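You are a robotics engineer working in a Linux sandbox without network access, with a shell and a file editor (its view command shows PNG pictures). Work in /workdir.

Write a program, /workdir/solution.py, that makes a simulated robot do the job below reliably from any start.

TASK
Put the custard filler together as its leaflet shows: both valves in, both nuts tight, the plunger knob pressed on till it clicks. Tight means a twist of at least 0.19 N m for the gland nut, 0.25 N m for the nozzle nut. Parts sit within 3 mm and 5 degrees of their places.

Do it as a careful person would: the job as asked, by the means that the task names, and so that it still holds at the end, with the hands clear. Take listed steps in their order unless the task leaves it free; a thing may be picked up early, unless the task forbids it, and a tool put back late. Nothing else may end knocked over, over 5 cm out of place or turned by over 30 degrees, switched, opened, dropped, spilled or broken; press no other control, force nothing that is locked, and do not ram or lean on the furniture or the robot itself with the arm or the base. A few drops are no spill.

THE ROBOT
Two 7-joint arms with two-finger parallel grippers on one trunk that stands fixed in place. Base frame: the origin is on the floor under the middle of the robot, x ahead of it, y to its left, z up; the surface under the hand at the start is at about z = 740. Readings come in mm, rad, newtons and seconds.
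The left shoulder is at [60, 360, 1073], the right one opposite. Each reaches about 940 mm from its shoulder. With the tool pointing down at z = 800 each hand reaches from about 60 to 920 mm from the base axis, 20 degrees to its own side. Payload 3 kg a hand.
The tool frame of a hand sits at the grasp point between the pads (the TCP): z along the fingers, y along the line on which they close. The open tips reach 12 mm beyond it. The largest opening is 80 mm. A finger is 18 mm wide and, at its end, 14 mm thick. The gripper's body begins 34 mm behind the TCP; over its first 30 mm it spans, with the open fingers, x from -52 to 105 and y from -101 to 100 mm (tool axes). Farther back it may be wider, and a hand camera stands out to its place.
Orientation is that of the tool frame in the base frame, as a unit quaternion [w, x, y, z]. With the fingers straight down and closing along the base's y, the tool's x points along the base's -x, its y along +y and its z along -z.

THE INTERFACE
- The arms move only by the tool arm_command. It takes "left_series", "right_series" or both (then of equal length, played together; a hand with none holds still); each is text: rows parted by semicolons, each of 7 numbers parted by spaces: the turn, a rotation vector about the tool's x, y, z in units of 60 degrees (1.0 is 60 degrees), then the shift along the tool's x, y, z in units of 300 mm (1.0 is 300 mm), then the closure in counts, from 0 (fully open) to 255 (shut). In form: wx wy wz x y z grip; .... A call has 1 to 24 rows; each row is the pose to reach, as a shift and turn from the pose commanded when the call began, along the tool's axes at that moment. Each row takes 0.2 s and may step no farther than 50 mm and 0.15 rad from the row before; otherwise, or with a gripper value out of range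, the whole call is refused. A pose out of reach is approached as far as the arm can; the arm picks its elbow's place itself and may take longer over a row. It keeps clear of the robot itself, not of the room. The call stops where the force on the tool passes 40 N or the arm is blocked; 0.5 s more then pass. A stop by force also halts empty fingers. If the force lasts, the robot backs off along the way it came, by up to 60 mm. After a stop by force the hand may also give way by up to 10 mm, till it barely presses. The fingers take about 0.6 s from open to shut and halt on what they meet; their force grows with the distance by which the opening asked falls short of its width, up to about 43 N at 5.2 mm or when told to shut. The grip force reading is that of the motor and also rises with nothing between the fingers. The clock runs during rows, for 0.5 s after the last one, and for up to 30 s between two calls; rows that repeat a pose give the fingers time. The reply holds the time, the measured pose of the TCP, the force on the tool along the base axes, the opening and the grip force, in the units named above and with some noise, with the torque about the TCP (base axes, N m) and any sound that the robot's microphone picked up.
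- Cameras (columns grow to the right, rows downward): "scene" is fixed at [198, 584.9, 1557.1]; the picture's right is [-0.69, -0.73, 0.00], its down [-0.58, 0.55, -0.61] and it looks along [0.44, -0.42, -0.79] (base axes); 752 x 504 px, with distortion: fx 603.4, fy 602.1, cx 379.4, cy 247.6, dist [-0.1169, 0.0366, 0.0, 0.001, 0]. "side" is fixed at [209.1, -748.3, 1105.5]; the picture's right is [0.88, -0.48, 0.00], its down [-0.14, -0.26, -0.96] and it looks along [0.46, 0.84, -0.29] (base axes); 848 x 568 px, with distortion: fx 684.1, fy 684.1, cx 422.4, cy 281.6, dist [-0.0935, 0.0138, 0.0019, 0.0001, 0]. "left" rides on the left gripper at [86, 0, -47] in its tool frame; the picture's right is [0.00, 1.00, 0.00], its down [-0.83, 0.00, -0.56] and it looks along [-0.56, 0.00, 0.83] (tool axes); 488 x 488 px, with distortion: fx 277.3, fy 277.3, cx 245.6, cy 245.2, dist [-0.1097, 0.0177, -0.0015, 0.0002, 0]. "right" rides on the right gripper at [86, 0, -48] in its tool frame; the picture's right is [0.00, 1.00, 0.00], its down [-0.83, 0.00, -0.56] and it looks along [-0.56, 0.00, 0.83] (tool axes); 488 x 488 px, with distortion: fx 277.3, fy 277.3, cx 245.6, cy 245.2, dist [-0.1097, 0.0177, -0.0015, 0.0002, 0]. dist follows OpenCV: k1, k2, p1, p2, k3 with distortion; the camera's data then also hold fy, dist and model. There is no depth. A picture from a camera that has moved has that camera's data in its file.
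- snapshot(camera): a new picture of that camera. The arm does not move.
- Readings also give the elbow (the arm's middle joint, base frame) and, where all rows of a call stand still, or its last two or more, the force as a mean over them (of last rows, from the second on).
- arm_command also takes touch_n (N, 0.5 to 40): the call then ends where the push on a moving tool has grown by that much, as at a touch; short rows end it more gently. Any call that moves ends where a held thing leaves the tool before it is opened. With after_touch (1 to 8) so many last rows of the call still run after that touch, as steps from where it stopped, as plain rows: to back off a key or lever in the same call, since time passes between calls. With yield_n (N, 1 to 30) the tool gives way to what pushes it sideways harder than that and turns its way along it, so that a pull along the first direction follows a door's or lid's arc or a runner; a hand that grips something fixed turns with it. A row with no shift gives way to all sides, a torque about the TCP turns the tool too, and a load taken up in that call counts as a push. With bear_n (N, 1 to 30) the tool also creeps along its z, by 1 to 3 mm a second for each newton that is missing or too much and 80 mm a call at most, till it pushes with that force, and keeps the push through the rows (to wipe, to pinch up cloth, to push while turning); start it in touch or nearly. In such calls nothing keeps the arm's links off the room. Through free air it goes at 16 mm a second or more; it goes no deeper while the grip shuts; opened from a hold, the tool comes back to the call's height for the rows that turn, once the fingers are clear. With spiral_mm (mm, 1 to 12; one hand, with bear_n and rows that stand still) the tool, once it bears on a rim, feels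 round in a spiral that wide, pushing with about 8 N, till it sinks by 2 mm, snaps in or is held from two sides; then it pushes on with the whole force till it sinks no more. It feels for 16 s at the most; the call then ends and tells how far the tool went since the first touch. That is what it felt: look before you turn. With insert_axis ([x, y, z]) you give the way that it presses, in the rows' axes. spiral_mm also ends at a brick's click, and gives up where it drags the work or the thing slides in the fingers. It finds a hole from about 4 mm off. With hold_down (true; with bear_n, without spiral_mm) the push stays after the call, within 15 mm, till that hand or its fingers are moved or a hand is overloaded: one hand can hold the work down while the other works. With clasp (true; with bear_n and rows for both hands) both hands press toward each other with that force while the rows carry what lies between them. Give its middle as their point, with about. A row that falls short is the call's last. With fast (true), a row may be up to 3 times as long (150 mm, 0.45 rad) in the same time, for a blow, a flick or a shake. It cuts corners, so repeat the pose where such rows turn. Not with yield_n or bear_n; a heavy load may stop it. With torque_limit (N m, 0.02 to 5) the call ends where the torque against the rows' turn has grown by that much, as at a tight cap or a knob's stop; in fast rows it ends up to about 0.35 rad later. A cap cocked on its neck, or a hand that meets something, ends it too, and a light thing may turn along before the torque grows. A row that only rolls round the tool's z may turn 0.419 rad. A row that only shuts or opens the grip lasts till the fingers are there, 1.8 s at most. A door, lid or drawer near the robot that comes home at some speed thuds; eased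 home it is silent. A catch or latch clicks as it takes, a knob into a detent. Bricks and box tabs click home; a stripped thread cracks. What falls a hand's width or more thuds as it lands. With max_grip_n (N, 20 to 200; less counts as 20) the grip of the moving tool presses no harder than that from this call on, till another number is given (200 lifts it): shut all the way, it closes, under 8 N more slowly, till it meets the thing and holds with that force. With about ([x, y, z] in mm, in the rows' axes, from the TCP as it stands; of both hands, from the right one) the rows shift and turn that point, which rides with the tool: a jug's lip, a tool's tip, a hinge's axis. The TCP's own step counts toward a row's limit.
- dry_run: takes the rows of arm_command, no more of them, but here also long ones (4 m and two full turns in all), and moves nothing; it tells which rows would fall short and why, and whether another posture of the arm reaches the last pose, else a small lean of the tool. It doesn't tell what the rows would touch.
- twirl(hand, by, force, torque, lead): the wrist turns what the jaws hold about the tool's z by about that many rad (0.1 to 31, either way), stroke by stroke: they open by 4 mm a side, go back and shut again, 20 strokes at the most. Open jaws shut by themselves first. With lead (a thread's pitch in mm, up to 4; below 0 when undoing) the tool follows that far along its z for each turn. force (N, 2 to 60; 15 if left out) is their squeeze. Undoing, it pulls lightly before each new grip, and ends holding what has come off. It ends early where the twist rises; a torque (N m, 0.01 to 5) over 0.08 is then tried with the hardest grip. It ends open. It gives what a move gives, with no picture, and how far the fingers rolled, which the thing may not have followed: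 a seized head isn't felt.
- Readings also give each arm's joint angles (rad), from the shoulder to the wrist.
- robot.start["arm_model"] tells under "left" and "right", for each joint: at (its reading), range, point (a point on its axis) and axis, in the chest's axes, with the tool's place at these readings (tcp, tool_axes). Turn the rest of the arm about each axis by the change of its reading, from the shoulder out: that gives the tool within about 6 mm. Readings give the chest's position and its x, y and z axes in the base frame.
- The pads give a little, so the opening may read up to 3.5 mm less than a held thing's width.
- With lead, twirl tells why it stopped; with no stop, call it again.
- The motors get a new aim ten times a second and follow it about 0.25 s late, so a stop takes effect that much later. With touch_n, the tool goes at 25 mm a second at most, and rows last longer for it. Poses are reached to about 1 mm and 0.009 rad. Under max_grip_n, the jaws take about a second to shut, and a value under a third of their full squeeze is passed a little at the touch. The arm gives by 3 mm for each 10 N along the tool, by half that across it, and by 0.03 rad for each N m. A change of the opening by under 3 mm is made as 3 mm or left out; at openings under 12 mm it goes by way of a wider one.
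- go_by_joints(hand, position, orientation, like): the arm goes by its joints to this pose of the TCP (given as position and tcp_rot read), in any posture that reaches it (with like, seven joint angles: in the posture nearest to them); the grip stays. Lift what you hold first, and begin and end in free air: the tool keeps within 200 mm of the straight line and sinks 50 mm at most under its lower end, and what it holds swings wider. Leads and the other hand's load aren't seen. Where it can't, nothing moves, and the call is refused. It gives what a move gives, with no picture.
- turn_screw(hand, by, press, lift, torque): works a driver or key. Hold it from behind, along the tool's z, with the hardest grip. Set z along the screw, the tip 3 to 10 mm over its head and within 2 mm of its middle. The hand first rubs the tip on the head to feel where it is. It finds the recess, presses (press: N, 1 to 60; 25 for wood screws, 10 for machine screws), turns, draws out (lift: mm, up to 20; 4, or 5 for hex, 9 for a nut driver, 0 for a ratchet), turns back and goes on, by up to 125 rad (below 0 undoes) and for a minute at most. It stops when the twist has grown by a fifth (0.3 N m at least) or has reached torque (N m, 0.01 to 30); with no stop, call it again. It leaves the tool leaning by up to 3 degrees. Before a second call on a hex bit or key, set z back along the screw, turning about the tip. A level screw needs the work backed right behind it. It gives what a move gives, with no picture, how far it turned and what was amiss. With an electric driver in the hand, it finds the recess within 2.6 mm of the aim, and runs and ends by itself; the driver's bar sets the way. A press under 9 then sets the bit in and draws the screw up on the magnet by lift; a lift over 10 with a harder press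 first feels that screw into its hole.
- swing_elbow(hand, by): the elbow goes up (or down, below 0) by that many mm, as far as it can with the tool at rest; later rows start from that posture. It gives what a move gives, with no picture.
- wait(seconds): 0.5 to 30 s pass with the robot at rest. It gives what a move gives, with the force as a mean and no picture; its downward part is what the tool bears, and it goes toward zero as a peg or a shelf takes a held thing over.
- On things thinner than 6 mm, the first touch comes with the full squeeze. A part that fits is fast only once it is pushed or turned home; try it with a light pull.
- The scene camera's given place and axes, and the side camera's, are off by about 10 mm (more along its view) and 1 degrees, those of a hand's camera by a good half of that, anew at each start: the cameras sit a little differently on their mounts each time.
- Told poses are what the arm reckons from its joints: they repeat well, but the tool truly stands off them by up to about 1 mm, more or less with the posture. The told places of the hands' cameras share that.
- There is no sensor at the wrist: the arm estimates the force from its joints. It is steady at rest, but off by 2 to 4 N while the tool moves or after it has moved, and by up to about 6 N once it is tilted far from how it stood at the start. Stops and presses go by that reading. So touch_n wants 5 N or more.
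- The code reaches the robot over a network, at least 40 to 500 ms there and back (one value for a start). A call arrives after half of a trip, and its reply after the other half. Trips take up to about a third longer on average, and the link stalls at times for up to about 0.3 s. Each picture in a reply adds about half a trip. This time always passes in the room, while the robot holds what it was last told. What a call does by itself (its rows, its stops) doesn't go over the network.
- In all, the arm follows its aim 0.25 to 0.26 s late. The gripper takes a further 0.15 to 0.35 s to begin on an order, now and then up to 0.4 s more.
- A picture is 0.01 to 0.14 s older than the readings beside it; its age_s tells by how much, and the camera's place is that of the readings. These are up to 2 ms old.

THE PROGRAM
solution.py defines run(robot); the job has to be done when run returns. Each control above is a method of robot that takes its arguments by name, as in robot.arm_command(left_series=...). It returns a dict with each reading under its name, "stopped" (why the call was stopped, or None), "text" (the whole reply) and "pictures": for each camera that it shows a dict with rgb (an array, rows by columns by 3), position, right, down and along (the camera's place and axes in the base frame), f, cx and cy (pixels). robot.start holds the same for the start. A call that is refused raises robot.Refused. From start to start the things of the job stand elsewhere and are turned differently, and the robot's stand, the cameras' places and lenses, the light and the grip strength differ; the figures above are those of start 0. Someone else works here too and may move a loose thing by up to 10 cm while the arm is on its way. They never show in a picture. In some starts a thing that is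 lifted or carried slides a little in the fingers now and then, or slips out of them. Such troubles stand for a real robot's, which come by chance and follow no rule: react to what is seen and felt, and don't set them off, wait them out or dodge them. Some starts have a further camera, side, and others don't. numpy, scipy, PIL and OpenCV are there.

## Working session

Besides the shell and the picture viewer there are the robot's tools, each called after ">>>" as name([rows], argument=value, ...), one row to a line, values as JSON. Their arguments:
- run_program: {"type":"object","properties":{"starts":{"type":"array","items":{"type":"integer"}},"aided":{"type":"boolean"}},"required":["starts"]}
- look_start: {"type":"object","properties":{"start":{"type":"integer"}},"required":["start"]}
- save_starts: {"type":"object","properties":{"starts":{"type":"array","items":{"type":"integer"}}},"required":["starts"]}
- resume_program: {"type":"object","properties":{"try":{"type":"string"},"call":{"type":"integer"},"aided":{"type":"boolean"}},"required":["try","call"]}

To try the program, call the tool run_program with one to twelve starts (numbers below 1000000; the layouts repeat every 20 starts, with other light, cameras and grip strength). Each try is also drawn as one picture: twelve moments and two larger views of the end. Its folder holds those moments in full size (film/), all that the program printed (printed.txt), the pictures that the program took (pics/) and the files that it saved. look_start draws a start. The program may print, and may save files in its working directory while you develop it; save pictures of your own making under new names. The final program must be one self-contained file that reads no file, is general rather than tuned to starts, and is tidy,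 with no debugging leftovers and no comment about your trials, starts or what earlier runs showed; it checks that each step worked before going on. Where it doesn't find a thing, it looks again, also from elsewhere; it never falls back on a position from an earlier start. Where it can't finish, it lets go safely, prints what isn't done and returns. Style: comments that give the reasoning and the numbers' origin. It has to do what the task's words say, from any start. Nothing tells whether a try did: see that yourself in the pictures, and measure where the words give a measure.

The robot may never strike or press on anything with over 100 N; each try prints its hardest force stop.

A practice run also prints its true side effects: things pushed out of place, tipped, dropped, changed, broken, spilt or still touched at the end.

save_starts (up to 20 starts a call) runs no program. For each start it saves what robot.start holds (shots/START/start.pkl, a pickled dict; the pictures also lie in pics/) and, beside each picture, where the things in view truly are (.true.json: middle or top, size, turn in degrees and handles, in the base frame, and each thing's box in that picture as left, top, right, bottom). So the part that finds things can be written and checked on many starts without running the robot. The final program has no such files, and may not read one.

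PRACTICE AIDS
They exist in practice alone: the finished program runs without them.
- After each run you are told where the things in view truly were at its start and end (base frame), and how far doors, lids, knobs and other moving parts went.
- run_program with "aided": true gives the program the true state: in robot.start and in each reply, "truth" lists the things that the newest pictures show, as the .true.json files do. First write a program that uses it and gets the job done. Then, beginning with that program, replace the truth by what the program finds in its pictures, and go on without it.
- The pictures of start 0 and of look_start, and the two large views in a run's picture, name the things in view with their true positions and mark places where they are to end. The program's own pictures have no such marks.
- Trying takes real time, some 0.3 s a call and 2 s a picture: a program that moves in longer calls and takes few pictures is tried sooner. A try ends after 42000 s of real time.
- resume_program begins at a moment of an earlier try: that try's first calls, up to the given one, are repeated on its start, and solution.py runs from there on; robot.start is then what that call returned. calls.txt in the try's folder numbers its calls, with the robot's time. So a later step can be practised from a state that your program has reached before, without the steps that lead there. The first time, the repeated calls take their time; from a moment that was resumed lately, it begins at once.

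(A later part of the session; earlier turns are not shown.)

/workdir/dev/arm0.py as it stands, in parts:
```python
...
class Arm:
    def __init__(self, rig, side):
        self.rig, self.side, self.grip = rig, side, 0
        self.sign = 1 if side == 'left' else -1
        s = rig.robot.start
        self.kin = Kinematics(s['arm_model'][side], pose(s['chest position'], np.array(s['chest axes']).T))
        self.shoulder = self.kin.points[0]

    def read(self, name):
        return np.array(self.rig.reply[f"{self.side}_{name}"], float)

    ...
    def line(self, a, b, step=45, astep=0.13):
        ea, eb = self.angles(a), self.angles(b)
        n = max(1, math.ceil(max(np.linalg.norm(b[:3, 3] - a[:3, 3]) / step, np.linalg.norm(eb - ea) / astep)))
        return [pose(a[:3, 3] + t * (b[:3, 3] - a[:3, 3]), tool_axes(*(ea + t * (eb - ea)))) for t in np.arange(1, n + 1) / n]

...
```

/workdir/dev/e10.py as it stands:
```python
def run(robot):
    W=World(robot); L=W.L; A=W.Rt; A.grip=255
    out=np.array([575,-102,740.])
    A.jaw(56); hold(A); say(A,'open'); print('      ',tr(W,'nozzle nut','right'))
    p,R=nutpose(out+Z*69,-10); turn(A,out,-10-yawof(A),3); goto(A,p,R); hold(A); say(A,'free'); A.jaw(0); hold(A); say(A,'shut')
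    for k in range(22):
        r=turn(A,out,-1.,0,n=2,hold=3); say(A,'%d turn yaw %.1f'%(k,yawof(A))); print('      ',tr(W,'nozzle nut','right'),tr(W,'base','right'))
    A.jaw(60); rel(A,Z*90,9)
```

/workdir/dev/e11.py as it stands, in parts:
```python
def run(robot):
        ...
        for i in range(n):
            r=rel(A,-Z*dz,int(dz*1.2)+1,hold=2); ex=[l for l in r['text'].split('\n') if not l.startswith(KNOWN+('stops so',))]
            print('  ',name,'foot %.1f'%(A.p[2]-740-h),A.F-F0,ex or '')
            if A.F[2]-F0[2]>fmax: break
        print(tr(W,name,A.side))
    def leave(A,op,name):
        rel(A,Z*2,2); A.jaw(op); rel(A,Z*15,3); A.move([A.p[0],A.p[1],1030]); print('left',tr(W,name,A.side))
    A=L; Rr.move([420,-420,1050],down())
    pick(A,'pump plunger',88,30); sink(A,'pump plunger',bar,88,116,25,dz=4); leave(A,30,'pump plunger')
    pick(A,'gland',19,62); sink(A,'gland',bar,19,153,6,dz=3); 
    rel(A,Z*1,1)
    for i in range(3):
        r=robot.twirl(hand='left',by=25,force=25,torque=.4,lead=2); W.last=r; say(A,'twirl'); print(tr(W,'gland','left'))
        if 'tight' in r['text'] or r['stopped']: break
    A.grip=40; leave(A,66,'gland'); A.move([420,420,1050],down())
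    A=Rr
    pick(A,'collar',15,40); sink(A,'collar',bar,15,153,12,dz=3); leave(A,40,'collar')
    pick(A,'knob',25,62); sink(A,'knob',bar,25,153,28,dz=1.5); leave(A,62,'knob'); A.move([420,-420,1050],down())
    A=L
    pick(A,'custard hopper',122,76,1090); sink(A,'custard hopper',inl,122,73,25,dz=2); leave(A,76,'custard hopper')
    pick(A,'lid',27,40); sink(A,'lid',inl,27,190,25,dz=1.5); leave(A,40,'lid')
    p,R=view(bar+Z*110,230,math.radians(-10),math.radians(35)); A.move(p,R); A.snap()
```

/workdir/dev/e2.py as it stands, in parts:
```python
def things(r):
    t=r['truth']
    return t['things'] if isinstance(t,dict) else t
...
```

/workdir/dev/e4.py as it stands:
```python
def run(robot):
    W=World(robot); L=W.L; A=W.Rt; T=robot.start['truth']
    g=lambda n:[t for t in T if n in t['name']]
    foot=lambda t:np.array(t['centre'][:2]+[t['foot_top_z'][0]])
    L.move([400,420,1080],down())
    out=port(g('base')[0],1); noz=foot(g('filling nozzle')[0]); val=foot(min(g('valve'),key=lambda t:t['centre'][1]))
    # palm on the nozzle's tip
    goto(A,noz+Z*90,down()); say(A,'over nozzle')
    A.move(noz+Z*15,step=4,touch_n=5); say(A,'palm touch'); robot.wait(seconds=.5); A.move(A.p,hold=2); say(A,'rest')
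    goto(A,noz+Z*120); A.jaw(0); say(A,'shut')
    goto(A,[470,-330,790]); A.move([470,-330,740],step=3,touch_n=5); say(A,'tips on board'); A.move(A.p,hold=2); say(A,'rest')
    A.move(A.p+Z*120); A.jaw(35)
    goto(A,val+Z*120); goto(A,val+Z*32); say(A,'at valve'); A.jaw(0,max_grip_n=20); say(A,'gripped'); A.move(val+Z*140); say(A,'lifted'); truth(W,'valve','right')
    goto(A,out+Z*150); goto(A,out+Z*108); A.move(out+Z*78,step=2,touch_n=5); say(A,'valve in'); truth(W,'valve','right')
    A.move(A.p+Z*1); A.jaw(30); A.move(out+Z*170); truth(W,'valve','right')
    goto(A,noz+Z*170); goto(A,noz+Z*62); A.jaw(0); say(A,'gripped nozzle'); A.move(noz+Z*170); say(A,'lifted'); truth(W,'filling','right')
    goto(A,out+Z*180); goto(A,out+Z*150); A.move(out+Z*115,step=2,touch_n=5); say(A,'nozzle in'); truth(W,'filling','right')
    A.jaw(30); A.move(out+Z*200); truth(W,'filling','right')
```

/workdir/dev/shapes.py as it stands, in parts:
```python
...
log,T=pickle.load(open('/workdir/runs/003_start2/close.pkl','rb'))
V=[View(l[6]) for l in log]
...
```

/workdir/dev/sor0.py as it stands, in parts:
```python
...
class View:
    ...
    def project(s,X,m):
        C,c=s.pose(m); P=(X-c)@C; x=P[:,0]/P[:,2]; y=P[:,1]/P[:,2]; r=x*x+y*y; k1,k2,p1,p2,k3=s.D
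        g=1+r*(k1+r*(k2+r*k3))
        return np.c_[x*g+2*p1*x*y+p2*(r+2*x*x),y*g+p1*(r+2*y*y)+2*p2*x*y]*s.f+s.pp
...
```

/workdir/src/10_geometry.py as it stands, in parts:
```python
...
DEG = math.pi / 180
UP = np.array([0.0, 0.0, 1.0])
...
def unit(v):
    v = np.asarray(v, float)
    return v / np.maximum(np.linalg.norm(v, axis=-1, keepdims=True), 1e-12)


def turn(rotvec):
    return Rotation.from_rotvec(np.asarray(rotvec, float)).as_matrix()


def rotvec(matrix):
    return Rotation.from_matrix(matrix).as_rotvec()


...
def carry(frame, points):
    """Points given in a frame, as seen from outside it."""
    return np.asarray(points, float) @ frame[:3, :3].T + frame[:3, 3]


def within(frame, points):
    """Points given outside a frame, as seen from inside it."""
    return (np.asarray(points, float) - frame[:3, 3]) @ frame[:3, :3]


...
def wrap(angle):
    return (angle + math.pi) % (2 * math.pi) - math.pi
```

View /workdir/pics/a.png

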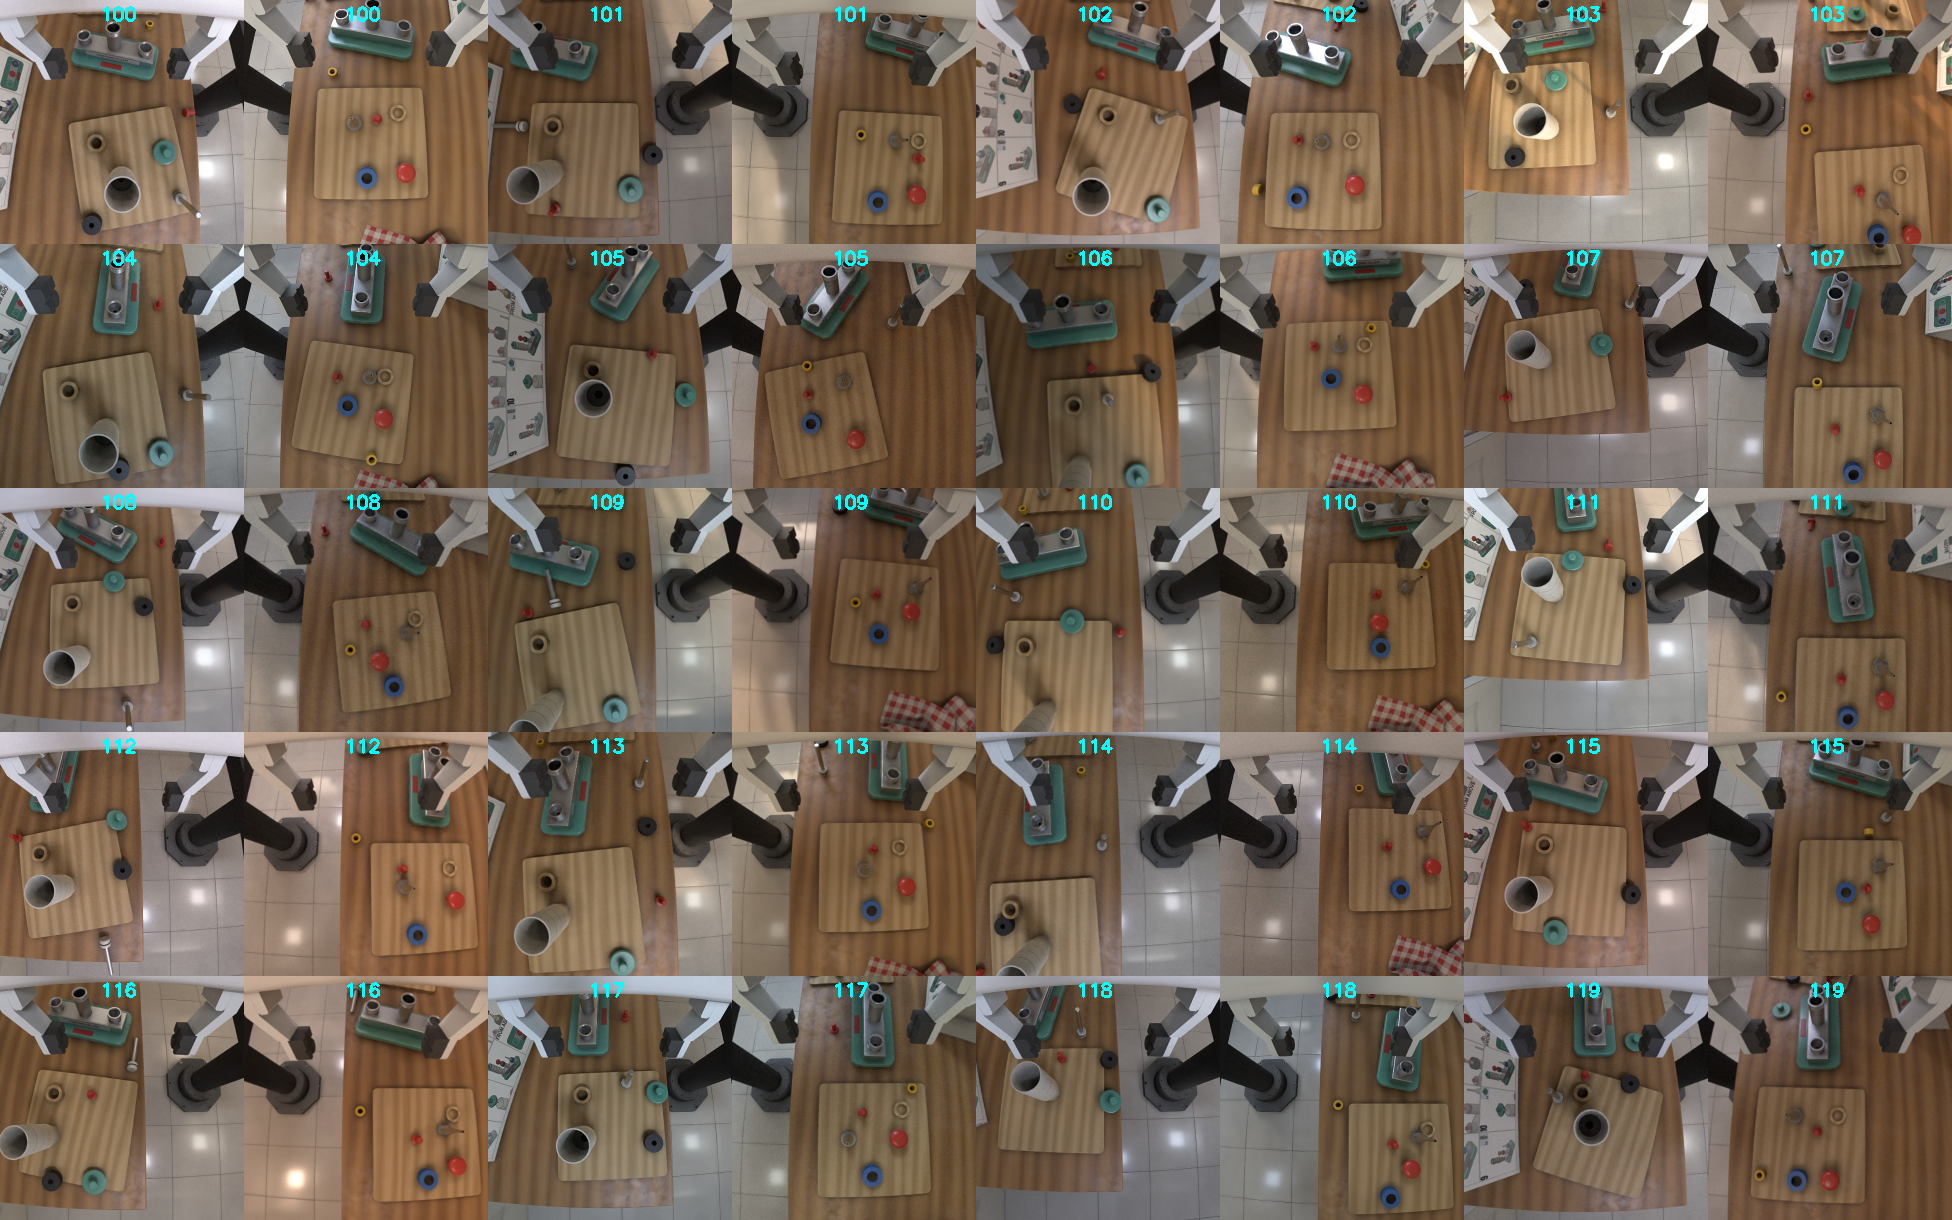

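```bash
cd /workdir/dev; cat > basem.py <<'E'
from shapes import *
M,cen,par,dv=pickle.load(open('shape.pkl','rb'))
for n in ('inlet','barrel','outlet'): print(n,cen[n],{k:round(float(v),1) for k,v in par[n].items()})
o=cen['barrel']; ex=unit(cen['outlet']-cen['inlet']); ey=np.cross([0,0,1.],ex); print(np.linalg.norm(cen['outlet']-o),np.linalg.norm(cen['inlet']-o))
def plane(i,org,u,v,U,Vv,k=3.4):
    vw=V[i]; m=M[log[i][2]]
    a,b=np.meshgrid(np.arange(U[0],U[1],1/k),np.arange(Vv[1],Vv[0],-1/k))
    X=org+a.reshape(-1,1)*u+b.reshape(-1,1)*v
    im=cv2.remap(vw.rgb,vw.project(X,m).reshape(*a.shape,2).astype(np.float32),None,cv2.INTER_CUBIC)[:,:,::-1].copy()
    for g in range(-140,141,10):
        if U[0]<g<U[1]: x=int((g-U[0])*k); cv2.line(im,(x,0),(x,8 if g%50 else im.shape[0]),(255,255,0),1)
        if Vv[0]<g<Vv[1]: y=int((Vv[1]-g)*k); cv2.line(im,(0,y),(8 if g%50 else im.shape[1],y),(255,255,0),1)
    return im
Zz=np.array([0,0,1.])
for i in range(16): print(i,log[i][0],np.array([ex,ey,Zz])@(V[i].c0-o))
ims=[plane(i,o+Zz*z,ex,ey,(-140,140),(-70,70)) for i,z in ((8,20),(9,20),(8,49),(9,49),(4,20),(6,49))]
cv2.imwrite('../pics/a.png',np.vstack([np.hstack(ims[i:i+2]) for i in (0,2,4)]))
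E
python basem.py
```

```text
inlet [577.18300021 -55.19214646 740.        ] {'blk': 48.0, 'ro': 18.0, 'ch': 0.6, 't': 66.1, 'rm': 14.4, 'ri': 14.0, 'cd': -0.9, 'fl': 49.3, 'rh': 4.8}
barrel [499.50264059 -28.20416067 740.        ] {'blk': 48.9, 'ro': 17.9, 'ch': 0.8, 't': 109.9, 'rm': 15.9, 'ri': 14.3, 'cd': 1.5, 'fl': 49.9, 'rh': 5.0}
outlet [ 4.22598029e+02 -2.78862010e-01  7.40000000e+02] {'blk': 48.7, 'ro': 18.1, 'ch': -0.8, 't': 67.0, 'rm': 14.6, 'ri': 13.4, 'cd': -1.0, 'fl': 50.1, 'rh': 4.7}
81.81773356335864 82.23496608922504
0 filler pump base [ 32.32281623 -69.1751151  153.2       ]
1 filler pump base [ 44.04171003  46.30980828 153.4       ]
2 filler pump base [-38.82659762 120.65981558 148.8       ]
3 filler pump base [-51.45661753  11.32467669 216.2       ]
4 filler pump base [ 88.08150935 -52.86995819 153.        ]
5 filler pump base [ 97.29007719  34.13149167 153.2       ]
6 filler pump base [ 33.48418353  87.9796851  147.2       ]
7 filler pump base [ 29.42256589   9.49227679 216.        ]
8 filler pump base [195.63863698 -66.76831401 148.6       ]
9 filler pump base [206.42988827  41.17078408 148.4       ]
10 filler pump base [129.83792574 119.66053677 148.8       ]
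11 filler pump base [119.17185641  10.17407658 217.4       ]
12 poppet valve [ 147.94656884 -252.76239089  143.9       ]
13 poppet valve [174.91306743 -63.09397509 149.5       ]
14 poppet valve [ 37.74406496  77.1827684  149.4       ]
15 poppet valve [  -4.30836293 -127.07724558  176.3       ]
```

View /workdir/pics/a.png

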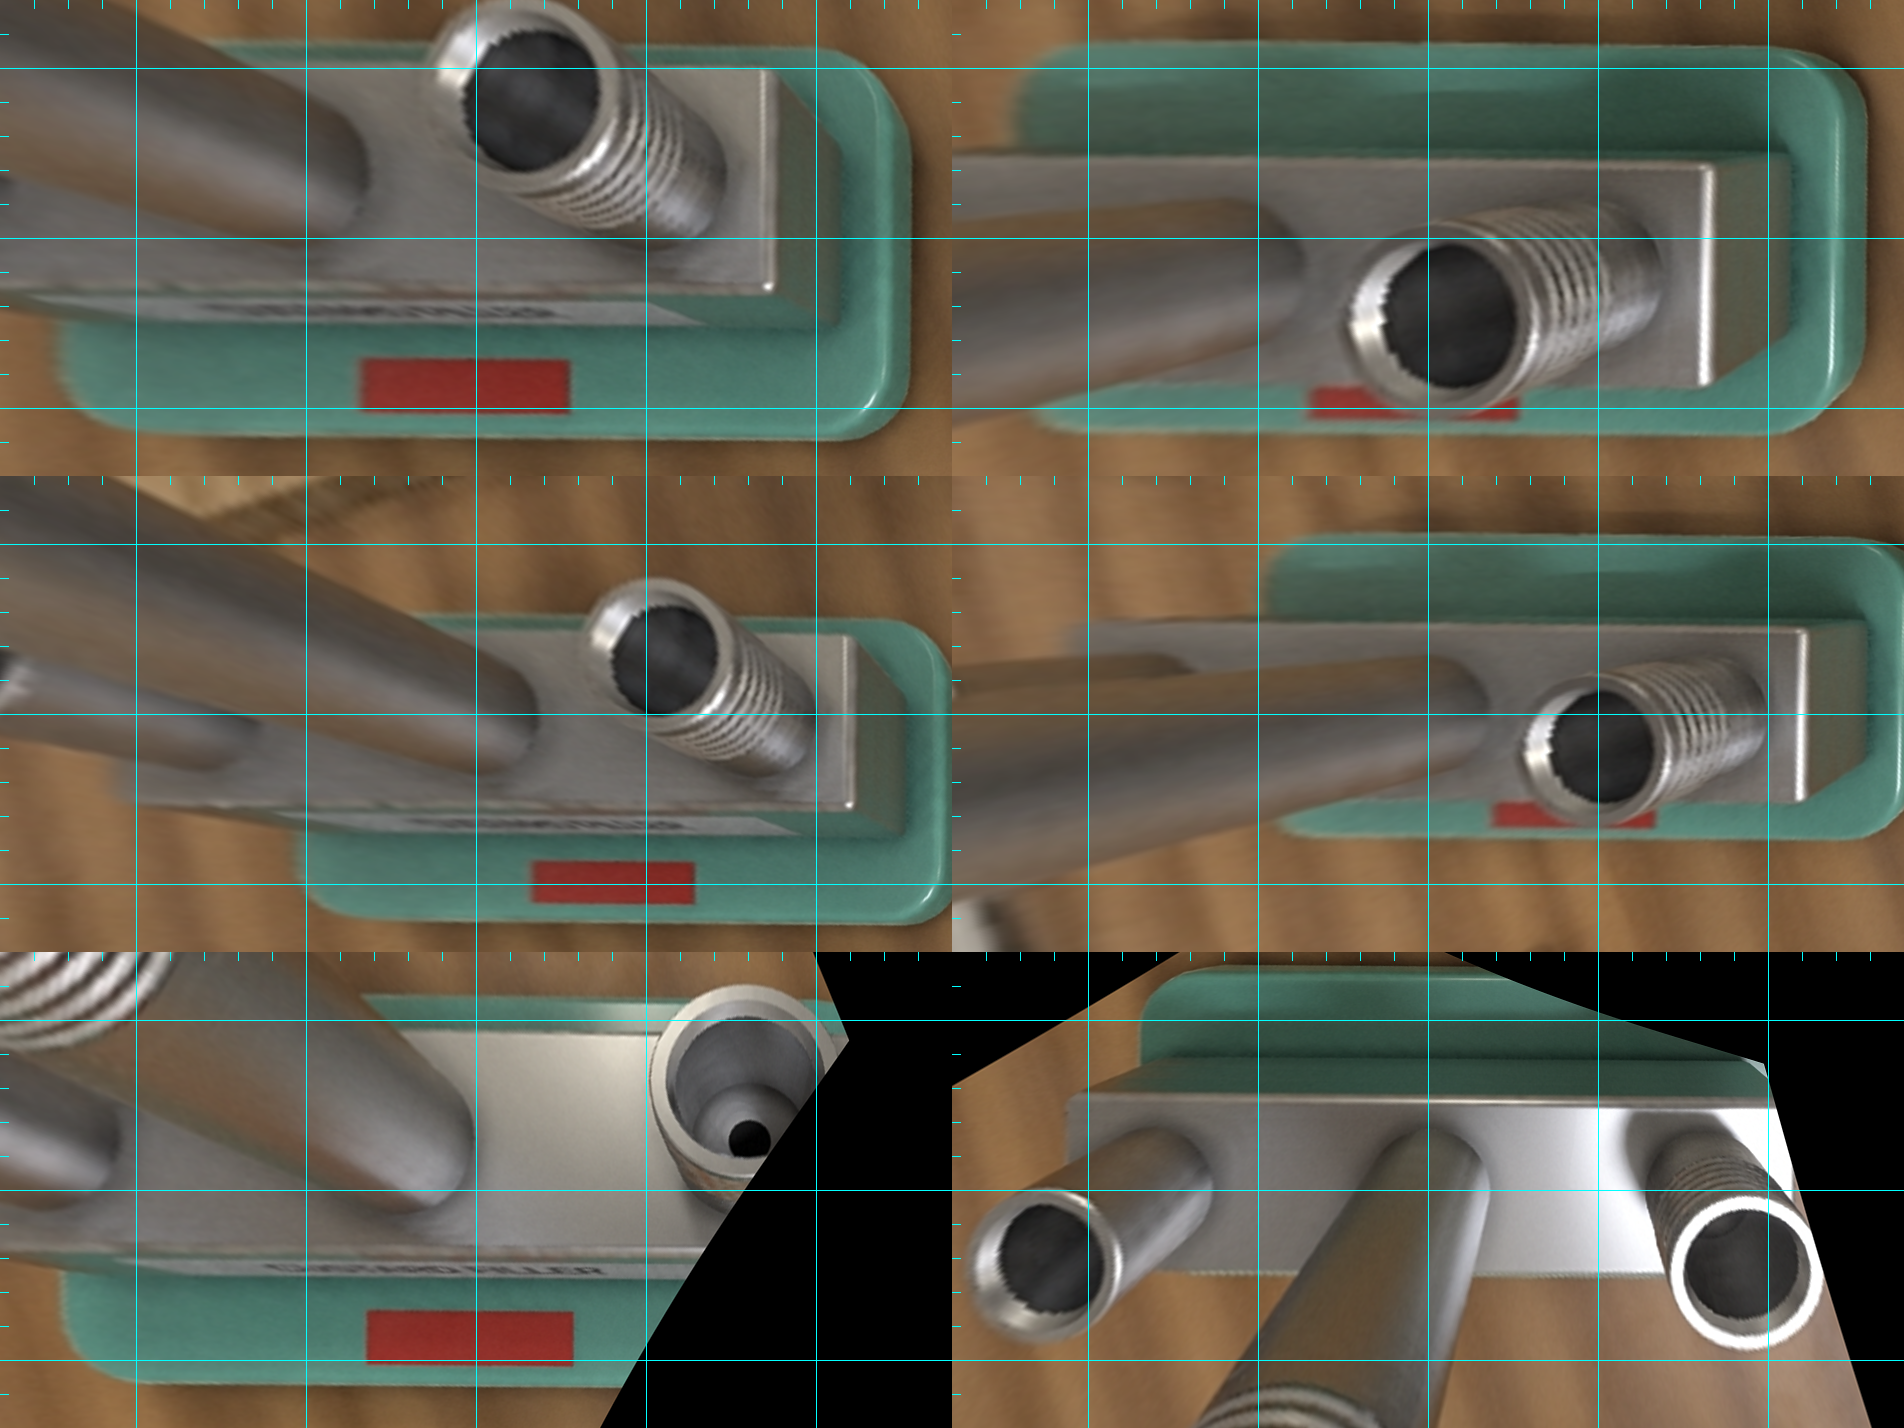

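```bash
cd /workdir; cat > src/20_shapes.py <<'E'


# ---------------------------------------------------------------- shapes

def box(x, y, z):
    return np.array([x, y, z], float).T


def box_blocks(bounds, points, eye):
    """Which points the box (lowest and highest corner) hides from the eye."""
    with np.errstate(divide="ignore", invalid="ignore"):
        along = (bounds[:, None] - points) / (eye - points)
    near, far = along.min(0).max(1), along.max(0).min(1)
    return (near < far) & (far > 0) & (near < 1)


class Piece:
    """A profile of (radius, height) points, swept round an upright axis or round a rectangle.

    The profile runs outward along the underside, up the outside and inward over the top. A point
    may name the paint that holds from there on.
    """

    def __init__(self, *profile, at=(0, 0), core=(0, 0)):
        self.profile = np.array([p[:2] for p in profile], float)
        self.at, self.core = np.r_[at, 0.0], np.r_[core, 0.0]
        self.round = not self.core.any()
        paints = list(itertools.accumulate((p[2:] for p in profile), lambda old, new: new or old))
        steps = np.diff(self.profile, axis=0)
        self.lengths = np.linalg.norm(steps, axis=1)
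        self.normals = unit(steps)[:, ::-1] * [1, -1]
        bends = wrap(np.diff(np.arctan2(steps[:, 1], steps[:, 0])))
        rings, skin, self.paints = [], [], []
        for k, bend in enumerate(bends):
            places, out = self.ring(*self.profile[k + 1])
            faces = [out * n[0] + UP * n[1] for n in self.normals[k:k + 2]]
            # A change of paint always shows as a line; a sharp corner does in most light.
            line = 1.0 if paints[k] != paints[k + 1] else 0.5 * (bend > 40 * DEG)
            rings.append(np.c_[places, np.cross(UP, out), faces[0], faces[1], np.tile([bend > 0, line], (len(out), 1))])
        for k, normal in enumerate(self.normals):
            for share in np.linspace(0, 1, 2 * math.ceil(self.lengths[k] / 5) + 1)[1::2]:
                places, out = self.ring(*(self.profile[k] + share * steps[k]), spacing=4)
                skin.append(np.c_[places, out * normal[0] + UP * normal[1]])
                self.paints += [paints[k][0]] * len(out)
        self.rings, self.skin = np.vstack(rings), np.vstack(skin)

    def ring(self, radius, height, spacing=2.0):
        """Points round the piece at one point of its profile, and the way outward at each."""
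        count = 4 * max(3, math.ceil(radius * math.pi / 2 / spacing))
        angles = (np.arange(count) + 0.5) * 2 * math.pi / count
        out = np.c_[np.cos(angles), np.sin(angles), 0 * angles]
        cores = np.sign(out) * self.core
        for axis, side in itertools.product((0, 1), (-1, 1)):
            run = np.arange(-self.core[1 - axis], self.core[1 - axis], 2 * spacing)[1:, None]
            way = side * np.eye(3)[axis]
            cores = np.vstack([cores, way * self.core + run * np.eye(3)[1 - axis]])
            out = np.vstack([out, way + 0 * run])
        return self.at + cores + radius * out + UP * height, out

    def edges(self, eye):
        """Rows of (point, tangent, outward normal, weight) for the edges that face the eye."""
        points, tangents, before, after = np.split(self.rings[:, :12], 4, axis=1)
        convex, line = self.rings[:, 12:].T
        seen = [((eye - points) * face).sum(1) > 0 for face in (before, after)]
        weights = np.where(seen[0] != seen[1], convex, line * seen[0])
        rows = [np.c_[points, tangents, unit(before + after), weights][weights > 0]]
        if self.round:
            x, y, z = eye - self.at
            for k, ((nr, nz), length) in enumerate(zip(self.normals, self.lengths)):
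                (r0, z0), (r1, z1) = self.profile[k:k + 2]
                grazing = nr * r0 + nz * (z0 - z), nr * math.hypot(x, y)
                if length < 2 or abs(grazing[0]) >= grazing[1]:
                    continue
                share = np.linspace(0, 1, 2 * int(length / 2) + 1)[1::2, None]
                for side in (-1, 1):
                    angle = math.atan2(y, x) + side * math.acos(grazing[0] / grazing[1])
                    out = np.array([math.cos(angle), math.sin(angle), 0])
                    step = out * (r1 - r0) + UP * (z1 - z0)
                    start = np.r_[self.at + out * r0 + UP * z0, step / length, out * nr + UP * nz, 1]
                    rows.append(start + share * np.r_[step, np.zeros(7)])
        return np.vstack(rows)

    def blocks(self, points, eye):
        """Which points this piece hides from the eye."""
        points, eye = points - self.at, eye - self.at
        radius, height = self.profile.T
        if not self.round:
            half = self.core[:2] + 0.7 * radius.max() - 0.5  # a box just inside the round corners
            bounds = np.array([[*-half, height.min()], [*half, height.max() - 0.5]])
            return box_blocks(bounds, points, eye)
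        # Each stretch of the profile is a cone: solve where the line of sight cuts it.
        way = eye - points
        rise = np.where(np.abs(np.diff(height)) < 0.01, 0.01, np.diff(height))
        slope = np.diff(radius) / rise
        r, dr = radius[:-1] + slope * (points[:, 2:] - height[:-1]), slope * way[:, 2:]
        a = (way[:, :2] ** 2).sum(1, keepdims=True) - dr * dr + 1e-9
        b = (points[:, :2] * way[:, :2]).sum(1, keepdims=True) - r * dr
        square = b * b - a * ((points[:, :2] ** 2).sum(1, keepdims=True) - r * r)
        along = (-b + np.sqrt(np.abs(square)) * np.array([-1, 1])[:, None, None]) / a
        share = (points[:, 2:] + along * way[:, 2:] - height[:-1]) / rise
        return ((square > 0) & (along > 0) & (along < 1) & (share >= 0) & (share <= 1)).any((0, 2))


class Shape:
    """A rigid thing made of pieces, with its origin under its middle and z up."""

    def __init__(self, name, *pieces):
        self.name, self.pieces = name, pieces
        self.skin = np.vstack([p.skin for p in pieces])
        self.paints = np.concatenate([p.paints for p in pieces])
        self.profile = pieces[0].profile
        self.hull = np.vstack([p.rings[:, :3] for p in pieces] + [self.skin[:, :3]])
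        self.height = self.hull[:, 2].max()
        self.middle = UP * self.height / 2
        self.size = np.linalg.norm(self.hull - self.middle, axis=1).max()

    def blocks(self, points, eye):
        return np.any([p.blocks(points, eye) for p in self.pieces], axis=0)

    def edges(self, eye):
        rows = np.vstack([p.edges(eye) for p in self.pieces])
        return rows[~self.blocks(rows[:, :3] + 0.15 * rows[:, 6:9], eye)]


def port(x, top):
    return Piece((0, 49, "steel"), (18, 49), (18, top), (15.2, top), (13.7, top - 2.5, "bore"), (13.7, 49.5),
                 (4.8, 49.5, "black"), (0, 49.5), at=(x, 0))


BASE = Shape(
    "base",
    Piece((0, 0, "green"), (17, 0), (20, 3), (20, 15), (18.5, 18.5), (15, 20), (0, 20), core=(100, 37.5)),
    Piece((0, 20, "red"), (0.3, 20), (0.3, 20.2), (0, 20.2), at=(0, -44), core=(30.2, 7.7)),
    Piece((0, 20, "steel"), (1.5, 20), (1.5, 48), (0.5, 49), (0, 49), core=(104.5, 23.5)),
    port(-82, 69), port(0, 113), port(82, 69))
VALVE = Shape("valve", Piece((0, 0, "red"), (9.9, 0), (12.35, 3.3), (12.35, 7), (5.7, 9), (5.7, 33.5), (0, 33.7)))
NOZZLE = Shape("nozzle", Piece(
    (0, 0, "steel"), (11.5, 0), (12, 6), (17.3, 6), (17.3, 9.7), (11.8, 9.7), (11.8, 22), (11, 29.7), (4, 49.3),
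    (2.5, 78), (0, 78)))
NOZZLE_NUT = Shape("nozzle nut", Piece(
    (12.4, 14, "blue"), (19, 14), (19, 0), (23.3, 0), (23.3, 16.8), (12.4, 16.8), (12.4, 14), (13, 14)))
PLUNGER = Shape("plunger", Piece(
    (0, 0, "white"), (11, 0), (12.9, 3), (12.9, 7, "black"), (12.9, 10, "white"), (12.9, 17), (5.9, 17, "steel"),
    (5.9, 99), (4.9, 100), (0, 100)))
GLAND_NUT = Shape("gland nut", Piece(
    (6.4, 14, "black"), (19, 14), (19, 0), (23.3, 0), (23.3, 17.2), (6.4, 17.2), (6.4, 14), (7, 14)))
COLLAR = Shape("collar", Piece(
    (6.7, 7.5, "yellow"), (6.7, 0), (12.25, 0), (12.25, 14.8), (6.7, 14.8), (6.7, 7.5)))
KNOB = Shape("knob", Piece(
    (0, 0, "red"), (11, 0), (11, 13), (20.3, 17), (21.5, 21), (21.5, 26), (19.6, 29.5), (12.8, 32.5), (0, 33)))
HOPPER = Shape("hopper", Piece(
    (0, 0, "white"), (23.3, 0), (23.3, 17.7), (29, 34.8), (29, 132), (26.3, 132, "bore"), (26.3, 35), (0, 30)))
LID = Shape("lid", Piece(
    (0, 0, "green"), (24, 0), (25, 7), (29.3, 7), (29.3, 10.3), (27.5, 11), (9.8, 11), (9.8, 28), (8.5, 29), (0, 29)))
E
cat > src/30_vision.py <<'E'


# ---------------------------------------------------------------- pictures

def hand_boxes(width):
    """The gripper as boxes in its tool frame: pads, fingers, body, connector and camera."""
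    boxes = [box((-18.3, 18.3), (-101, 101), (-100, -34.4)), box((-52.3, -18), (-19, 19), (-100, -44)),
             box((73, 110), (-19, 19), (-85, -45)), box((18, 85), (-15, 15), (-105, -70))]
    for side in (-1, 1):
        for half, thick, z in ((9, 14.5, (-9, 12.1)), (10.5, 20, (-20, -9)), (10.5, 26, (-35, -20))):
            boxes.append(box((-half, half), sorted(side * (width / 2 + np.array([0, thick]))), z))
    return np.array(boxes)


class Camera:
    """What is learnt about a hand's camera: how it truly sits on its mount, and its colour cast."""

    def __init__(self):
        self.mount = np.eye(4)
        self.gain = np.ones(3)


class View:
    def __init__(self, camera, picture, tool, width):
        self.camera, self.tool, self.width = camera, tool, width
        axes = Rotation.from_matrix(np.column_stack([picture[k] for k in ("right", "down", "along")]))
        self.told = pose(picture["position"], axes.as_matrix())
        self.focal = np.array([picture["f"], picture.get("fy", picture["f"])])
        self.centre = np.array([picture["cx"], picture["cy"]])
        self.lens = picture.get("dist", [0] * 5)
        self.rgb = np.asarray(picture["rgb"])
        self.image = cv2.GaussianBlur(self.rgb.astype(np.float32), (0, 0), 0.7)
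        self.fingers = hand_boxes(width)[[0, 4, 5, 6, 7, 8, 9]]

    @property
    def pose(self):
        return self.told @ self.camera.mount

    @property
    def eye(self):
        return self.pose[:3, 3]

    def project(self, points):
        local = within(self.pose, points)
        x, y = np.moveaxis(local[..., :2] / np.maximum(local[..., 2:], 1e-3), -1, 0).clip(-1.6, 1.6)
        k1, k2, p1, p2, k3 = self.lens
        r = x * x + y * y
        scale = 1 + r * (k1 + r * (k2 + r * k3))
        bent = x * scale + 2 * p1 * x * y + p2 * (r + 2 * x * x), y * scale + 2 * p2 * x * y + p1 * (r + 2 * y * y)
        return np.stack(bent, -1) * self.focal + self.centre

    def shows(self, points, others=()):
        """Which points lie in the picture, clear of the fingers and of the other things."""
        pixels = self.project(points)
        free = ((pixels > 4) & (pixels < np.array(self.rgb.shape[1::-1]) - 5)).all(1)
        local, eye = within(self.tool, points), within(self.tool, self.eye)
        for bounds in self.fingers:
            free &= ~box_blocks(bounds, local, eye)
        sight = unit(points - self.eye)
        for other in others:
            behind = free & (np.linalg.norm(np.cross(other.middle - self.eye, sight), axis=1) < other.shape.size)
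            if behind.any():
                free[behind] = ~other.shape.blocks(within(other.pose, points[behind]), within(other.pose, self.eye))
        return free

    def edges(self, thing, others=()):
        """A thing's edges as seen here: points, pixels, outward normals in the picture, weights."""
        rows = thing.shape.edges(within(thing.pose, self.eye))
        rows = rows[self.shows(carry(thing.pose, rows[:, :3] + 0.15 * rows[:, 6:9]), others)]
        points = carry(thing.pose, rows[:, :3])
        pixels = self.project(points)
        along, out = (self.project(carry(thing.pose, rows[:, :3] + 0.1 * rows[:, k:k + 3])) - pixels for k in (3, 6))
        normals = unit(along)[:, ::-1] * [1, -1]
        normals *= np.where((normals * out).sum(1) < 0, -1, 1)[:, None]
        return points, pixels, normals, rows[:, 9]

    def offsets(self, pixels, normals, reach):
        """How far along its normal the nearest strong edge lies from each pixel, and how sure that is."""
        steps = np.arange(-reach - 1, reach + 1.1, 0.5)
        line = pixels[:, None] + normals[:, None] * steps[:, None]
        aside = normals[:, None, ::-1] * [1, -1]
        colours = sum(sample(self.image, line + k * aside, cv2.INTER_CUBIC) for k in (-1, 0, 1)) / 3
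        slope = np.linalg.norm(colours[:, 2:] - colours[:, :-2], axis=2)
        slope /= np.sqrt(colours[:, 1:-1].mean(2) + 20) / 10  # edges in shadow count alike
        low, mid, high = slope[:, :-2], slope[:, 1:-1], slope[:, 2:]
        merit = ((mid >= low) & (mid > high)) * np.sqrt(mid) * np.exp(-0.5 * (steps[2:-2] / (0.8 * reach)) ** 2)
        best = np.arange(len(pixels)), merit.argmax(1)
        low, mid, high = low[best], mid[best], high[best]
        offsets = steps[2:-2][best[1]] + 0.25 * (low - high) / np.minimum(low - 2 * mid + high, -1e-6)
        sure = (merit[best] > 0) * np.clip((mid - 2.5) / 8, 0, 1)
        return np.where(sure > 0, offsets, 0), sure


def sample(image, pixels, method=cv2.INTER_LINEAR):
    return cv2.remap(image, pixels.astype(np.float32), None, method, borderMode=cv2.BORDER_REPLICATE)


class Thing:
    def __init__(self, shape, frame):
        self.shape, self.pose = shape, frame

    @property
    def middle(self):
        return carry(self.pose, self.shape.middle)

    @property
    def axis(self):
        return self.pose[:3, 2]


FREE = (20, 20, 20, 1, 1, 1)
STANDING = (20, 20, 0.5, 0.002, 0.002, 1)


def refine(thing, views, others=(), slack=FREE, reaches=(3, 2, 2), axes=np.eye(3), pivot=None, cameras=()):
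    """Move a thing until its edges lie on those in the pictures (robust Gauss-Newton).

    slack tells how far it is likely to be off, along and about the given axes through the pivot.
    The mounts of the given cameras are fitted along with it.
    """
    start = thing.pose
    pivot = thing.shape.middle if pivot is None else pivot
    # The mounts are off by about 6 mm and 0.6 degrees, says the robot's description.
    stiffness = 1 / np.r_[slack, np.tile([5, 5, 5, 0.01, 0.01, 0.01], len(cameras))] ** 2
    for reach in reaches:
        centre = carry(thing.pose, pivot)
        slopes, misses, weights = [np.zeros((0, len(stiffness)))], [[]], [[]]
        for view in views:
            points, pixels, normals, weight = view.edges(thing, others)
            if len(points) < 5:
                continue
            miss, sure = view.offsets(pixels, normals, reach)
            pull = ((view.project(points[:, None] + 0.1 * np.eye(3)) - pixels[:, None]) * normals[:, None]).sum(2) * 10
            slope = np.zeros((len(points), len(stiffness)))
            slope[:, :6] = np.c_[pull @ axes, np.cross(points - centre, pull) @ axes]
            if view.camera in cameras:
                k, own = 6 + 6 * cameras.index(view.camera), view.pose[:3, :3]
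                slope[:, k:k + 6] = -np.c_[pull @ own, np.cross(points - view.eye, pull) @ own]
            slopes.append(slope), misses.append(miss), weights.append(weight * sure)
        slope, miss, weight = np.vstack(slopes), np.concatenate(misses), np.concatenate(weights)
        gone = np.r_[(centre - carry(start, pivot)) @ axes, rotvec(thing.pose[:3, :3] @ start[:3, :3].T) @ axes]
        for camera in cameras:
            gone = np.r_[gone, camera.mount[:3, 3], rotvec(camera.mount[:3, :3])]
        step = np.zeros(len(stiffness))
        for scale in (0.6, 0.4, 0.3, 0.25):
            trust = weight / (1 + ((miss - slope @ step) / (scale * reach)) ** 2)
            step = np.linalg.solve((slope.T * trust) @ slope + np.diag(stiffness),
                                   slope.T @ (trust * miss) - stiffness * gone)
        thing.pose = pose(centre + axes @ step[:3], turn(axes @ step[3:6])) @ pose(-centre) @ thing.pose
        for camera, change in zip(cameras, step[6:].reshape(-1, 6)):
            camera.mount = camera.mount @ pose(change[:3], turn(change[3:]))
E
cat > dev/off.py <<'E'
import glob,pickle,time,sys
for f in sorted(glob.glob('/workdir/src/[0-4]*.py')): exec(compile(open(f).read(),f,'exec'))
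np.set_printoptions(suppress=True,precision=2,linewidth=200)
cv2.setNumThreads(1)
NAMES={'poppet valve':VALVE,'pump plunger':PLUNGER,'dose collar':COLLAR,'filling nozzle':NOZZLE,'custard hopper':HOPPER,'hopper lid':LID,'gland nut':GLAND_NUT,'plunger knob':KNOB,'nozzle nut':NOZZLE_NUT,'filler pump base':BASE}
def load(s):
    d=pickle.load(open(f'/workdir/data/s{s}.pkl','rb')); cams={'left':Camera(),'right':Camera()}; views=[]
    for l in d['log']:
        p=dict(l['pic']); p['rgb']=cv2.imdecode(p['rgb'],1); v=View(cams[l['side']],p,l['pose'],l['width']); v.tag=l['tag']; v.side=l['side']; views.append(v)
    T=[]
    for t in d['truth']:
        if 'size' in t and not any(u['name']==t['name'] and np.linalg.norm(np.subtract(u['centre'],t['centre']))<5 for u in T): T.append(t)
    return cams,views,T
def crop(v,things,others=(),size=380,pad=8,flip=True,dots=True):
    E=[v.edges(t,[o for o in others if o is not t]) for t in things]
    uv=np.vstack([e[1] for e in E]) if E else np.zeros((0,2))
    if not len(uv): return np.zeros((size,size,3),np.uint8)
    o=(uv.min(0)+uv.max(0))/2; half=max(np.ptp(uv,axis=0).max()/2+pad,20); k=size/2/half
    A=np.array([[-k,0,size/2+k*o[0]],[0,-k,size/2+k*o[1]]]); im=cv2.warpAffine(v.rgb[:,:,::-1].copy(),A,(size,size),flags=cv2.INTER_CUBIC)
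    if dots:
      for p,w in zip(np.c_[uv,np.ones(len(uv))]@A.T,np.concatenate([e[3] for e in E])): cv2.circle(im,(int(p[0]*16),int(p[1]*16)),12,(255,255,0) if w>.6 else (255,0,255),-1,cv2.LINE_AA,4)
    return im
def sheet(ims,k=4,name='a'):
    ims=list(ims)
    while len(ims)%k: ims.append(ims[0]*0)
    cv2.imwrite(f'/workdir/pics/{name}.png',np.vstack([np.hstack(ims[i:i+k]) for i in range(0,len(ims),k)]))
E
cat > dev/t1.py <<'E'
exec(open('/workdir/dev/off.py').read())
ims=[]; out={}
for s in range(100,120):
    cams,views,T=load(s); t=[t for t in T if 'base' in t['name']][0]; t0=time.time()
    b=Thing(BASE,pose(t['centre'][:2]+[740],turn(UP*t['yaw']*DEG)))
    refine(b,views,slack=(20,20,3,.002,.002,1),reaches=(12,12,8,8,5,5,3,3,2,2),cameras=list(cams.values()))
    res=[]
    for v in views:
        p,px,n,w=v.edges(b)
        if len(p)>50: o,su=v.offsets(px,n,2); res.append(np.median(np.abs(o[su>.3])))
    print(s,b.pose[:3,3]-(t['centre'][:2]+[740]),*[np.r_[c.mount[:3,3],rotvec(c.mount[:3,:3])/DEG] for c in cams.values()],np.round([np.mean(res),max(res)],2),round(time.time()-t0,1))
    out[s]=([c.mount for c in cams.values()],b.pose)
    if s in(100,103): ims+=[crop(views[i],[b],size=620) for i in (6,7,17)]
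sheet(ims,3); pickle.dump(out,open('/workdir/data/cal.pkl','wb'))
E
python dev/t1.py
```

```text
100 [-0.1   0.12  1.81] [-2.23  1.91 -7.91 -0.01 -0.34 -0.04] [ 4.56 -4.5   4.07  0.36  0.37  0.47] [0.67 0.86] 1.6
101 [-1.36 -0.56  1.78] [ 5.49 -0.15  6.73  0.06 -0.18  0.69] [ 2.78  8.04 -2.96 -0.08  0.23 -0.19] [0.69 0.92] 1.4
102 [-0.03  0.04  0.83] [ 4.98 -4.32  2.57 -0.51 -0.37  0.19] [-1.37  1.28  9.51 -0.88  0.3  -0.05] [0.68 1.  ] 1.3
103 [-0.01  0.44  1.74] [-3.3  -0.19  0.88  0.01  0.17 -0.48] [ 3.29 -1.1   3.74 -0.09  0.46 -0.25] [0.69 0.84] 1.4
104 [-0.02  0.32  1.6 ] [-1.34  2.12 11.67  0.04 -0.34  0.05] [-2.36 -1.38 -2.48  0.14 -0.14 -0.17] [0.61 0.81] 1.4
105 [-0.24 -0.16  1.2 ] [-0.89 -0.67  4.39  0.28 -0.28  0.07] [-1.08 -0.72 -9.28 -0.44  0.12 -0.14] [0.66 0.92] 1.3
106 [ 0.07 -0.09  1.09] [ 0.15  1.06 -0.39 -0.14  0.04 -0.19] [-3.17  8.64  3.   -0.   -0.26  0.41] [0.75 1.07] 1.3
107 [ 0.58 -0.03  1.85] [  0.86  -3.09 -11.28   0.19   0.51   0.37] [ 3.39 -4.62 -5.02  0.95 -0.7  -0.72] [0.64 0.84] 1.3
108 [-0.43  0.8   1.01] [  2.93  -0.43 -14.78  -0.58   0.05  -0.18] [ 3.14 -0.13 -2.39  0.07 -0.95 -0.26] [0.73 0.98] 1.3
109 [-1.45 -0.15  0.99] [ 5.37 -5.42  1.81  0.47 -0.02 -0.29] [-0.72 -5.32 -3.28  0.25  0.14 -0.23] [0.75 1.11] 1.2
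110 [-1.07  0.82  0.95] [-2.53  2.54  4.55  0.06  0.43  0.07] [ 0.46  2.94  0.75  0.17  0.18 -0.22] [0.66 0.86] 1.3
111 [ 0.19 -0.3   0.29] [ 3.16 -6.91  3.27  0.17 -0.37 -0.57] [ 5.77  1.13 -1.89 -0.58  0.24 -0.57] [0.72 0.92] 1.4
112 [ 0.24 -0.1   1.6 ] [ -5.24   1.78 -16.88   0.36  -0.04   0.12] [ 3.8  -2.62 -4.32 -0.98 -0.34  0.39] [0.65 0.98] 1.3
113 [0.33 0.19 2.2 ] [ 2.27 -0.49 11.91 -0.03 -0.01  0.77] [ 0.77  0.05 -5.55  0.01 -0.42  0.65] [0.67 1.08] 1.3
114 [ 0.13 -0.76  1.39] [ 6.22 -2.53 -8.23  0.15 -0.81 -0.05] [  3.09  -0.08 -14.51  -0.09   0.32  -0.11] [0.66 1.03] 1.3
115 [-0.92 -0.11  1.87] [ 1.31  4.02 -1.69  0.11 -0.65  0.28] [ 7.62 -0.54 -7.42  0.28 -0.36 -0.03] [0.66 0.82] 1.4
116 [-0.82 -0.72  1.3 ] [-1.52  2.8  -4.41  0.34  0.04 -0.39] [ 3.25  2.75  0.59 -0.88  0.34  0.56] [0.68 0.87] 1.3
117 [ 0.13 -0.37  1.74] [  2.89   2.94 -13.56   0.14  -0.32   0.06] [ 2.28 -4.83  2.6   0.23 -0.74  0.04] [0.61 0.9 ] 1.4
118 [ 0.32 -0.24  1.35] [-3.86  4.77 -3.48  0.09  0.46  0.56] [  0.47  -1.11 -14.99   0.17   0.48  -0.15] [0.61 0.9 ] 1.3
119 [-0.17 -0.24  2.55] [ 1.87  4.25 -4.92 -0.29  0.07  0.41] [-3.31  0.92  2.58 -0.34  0.28  0.35] [0.66 0.98] 1.3
```

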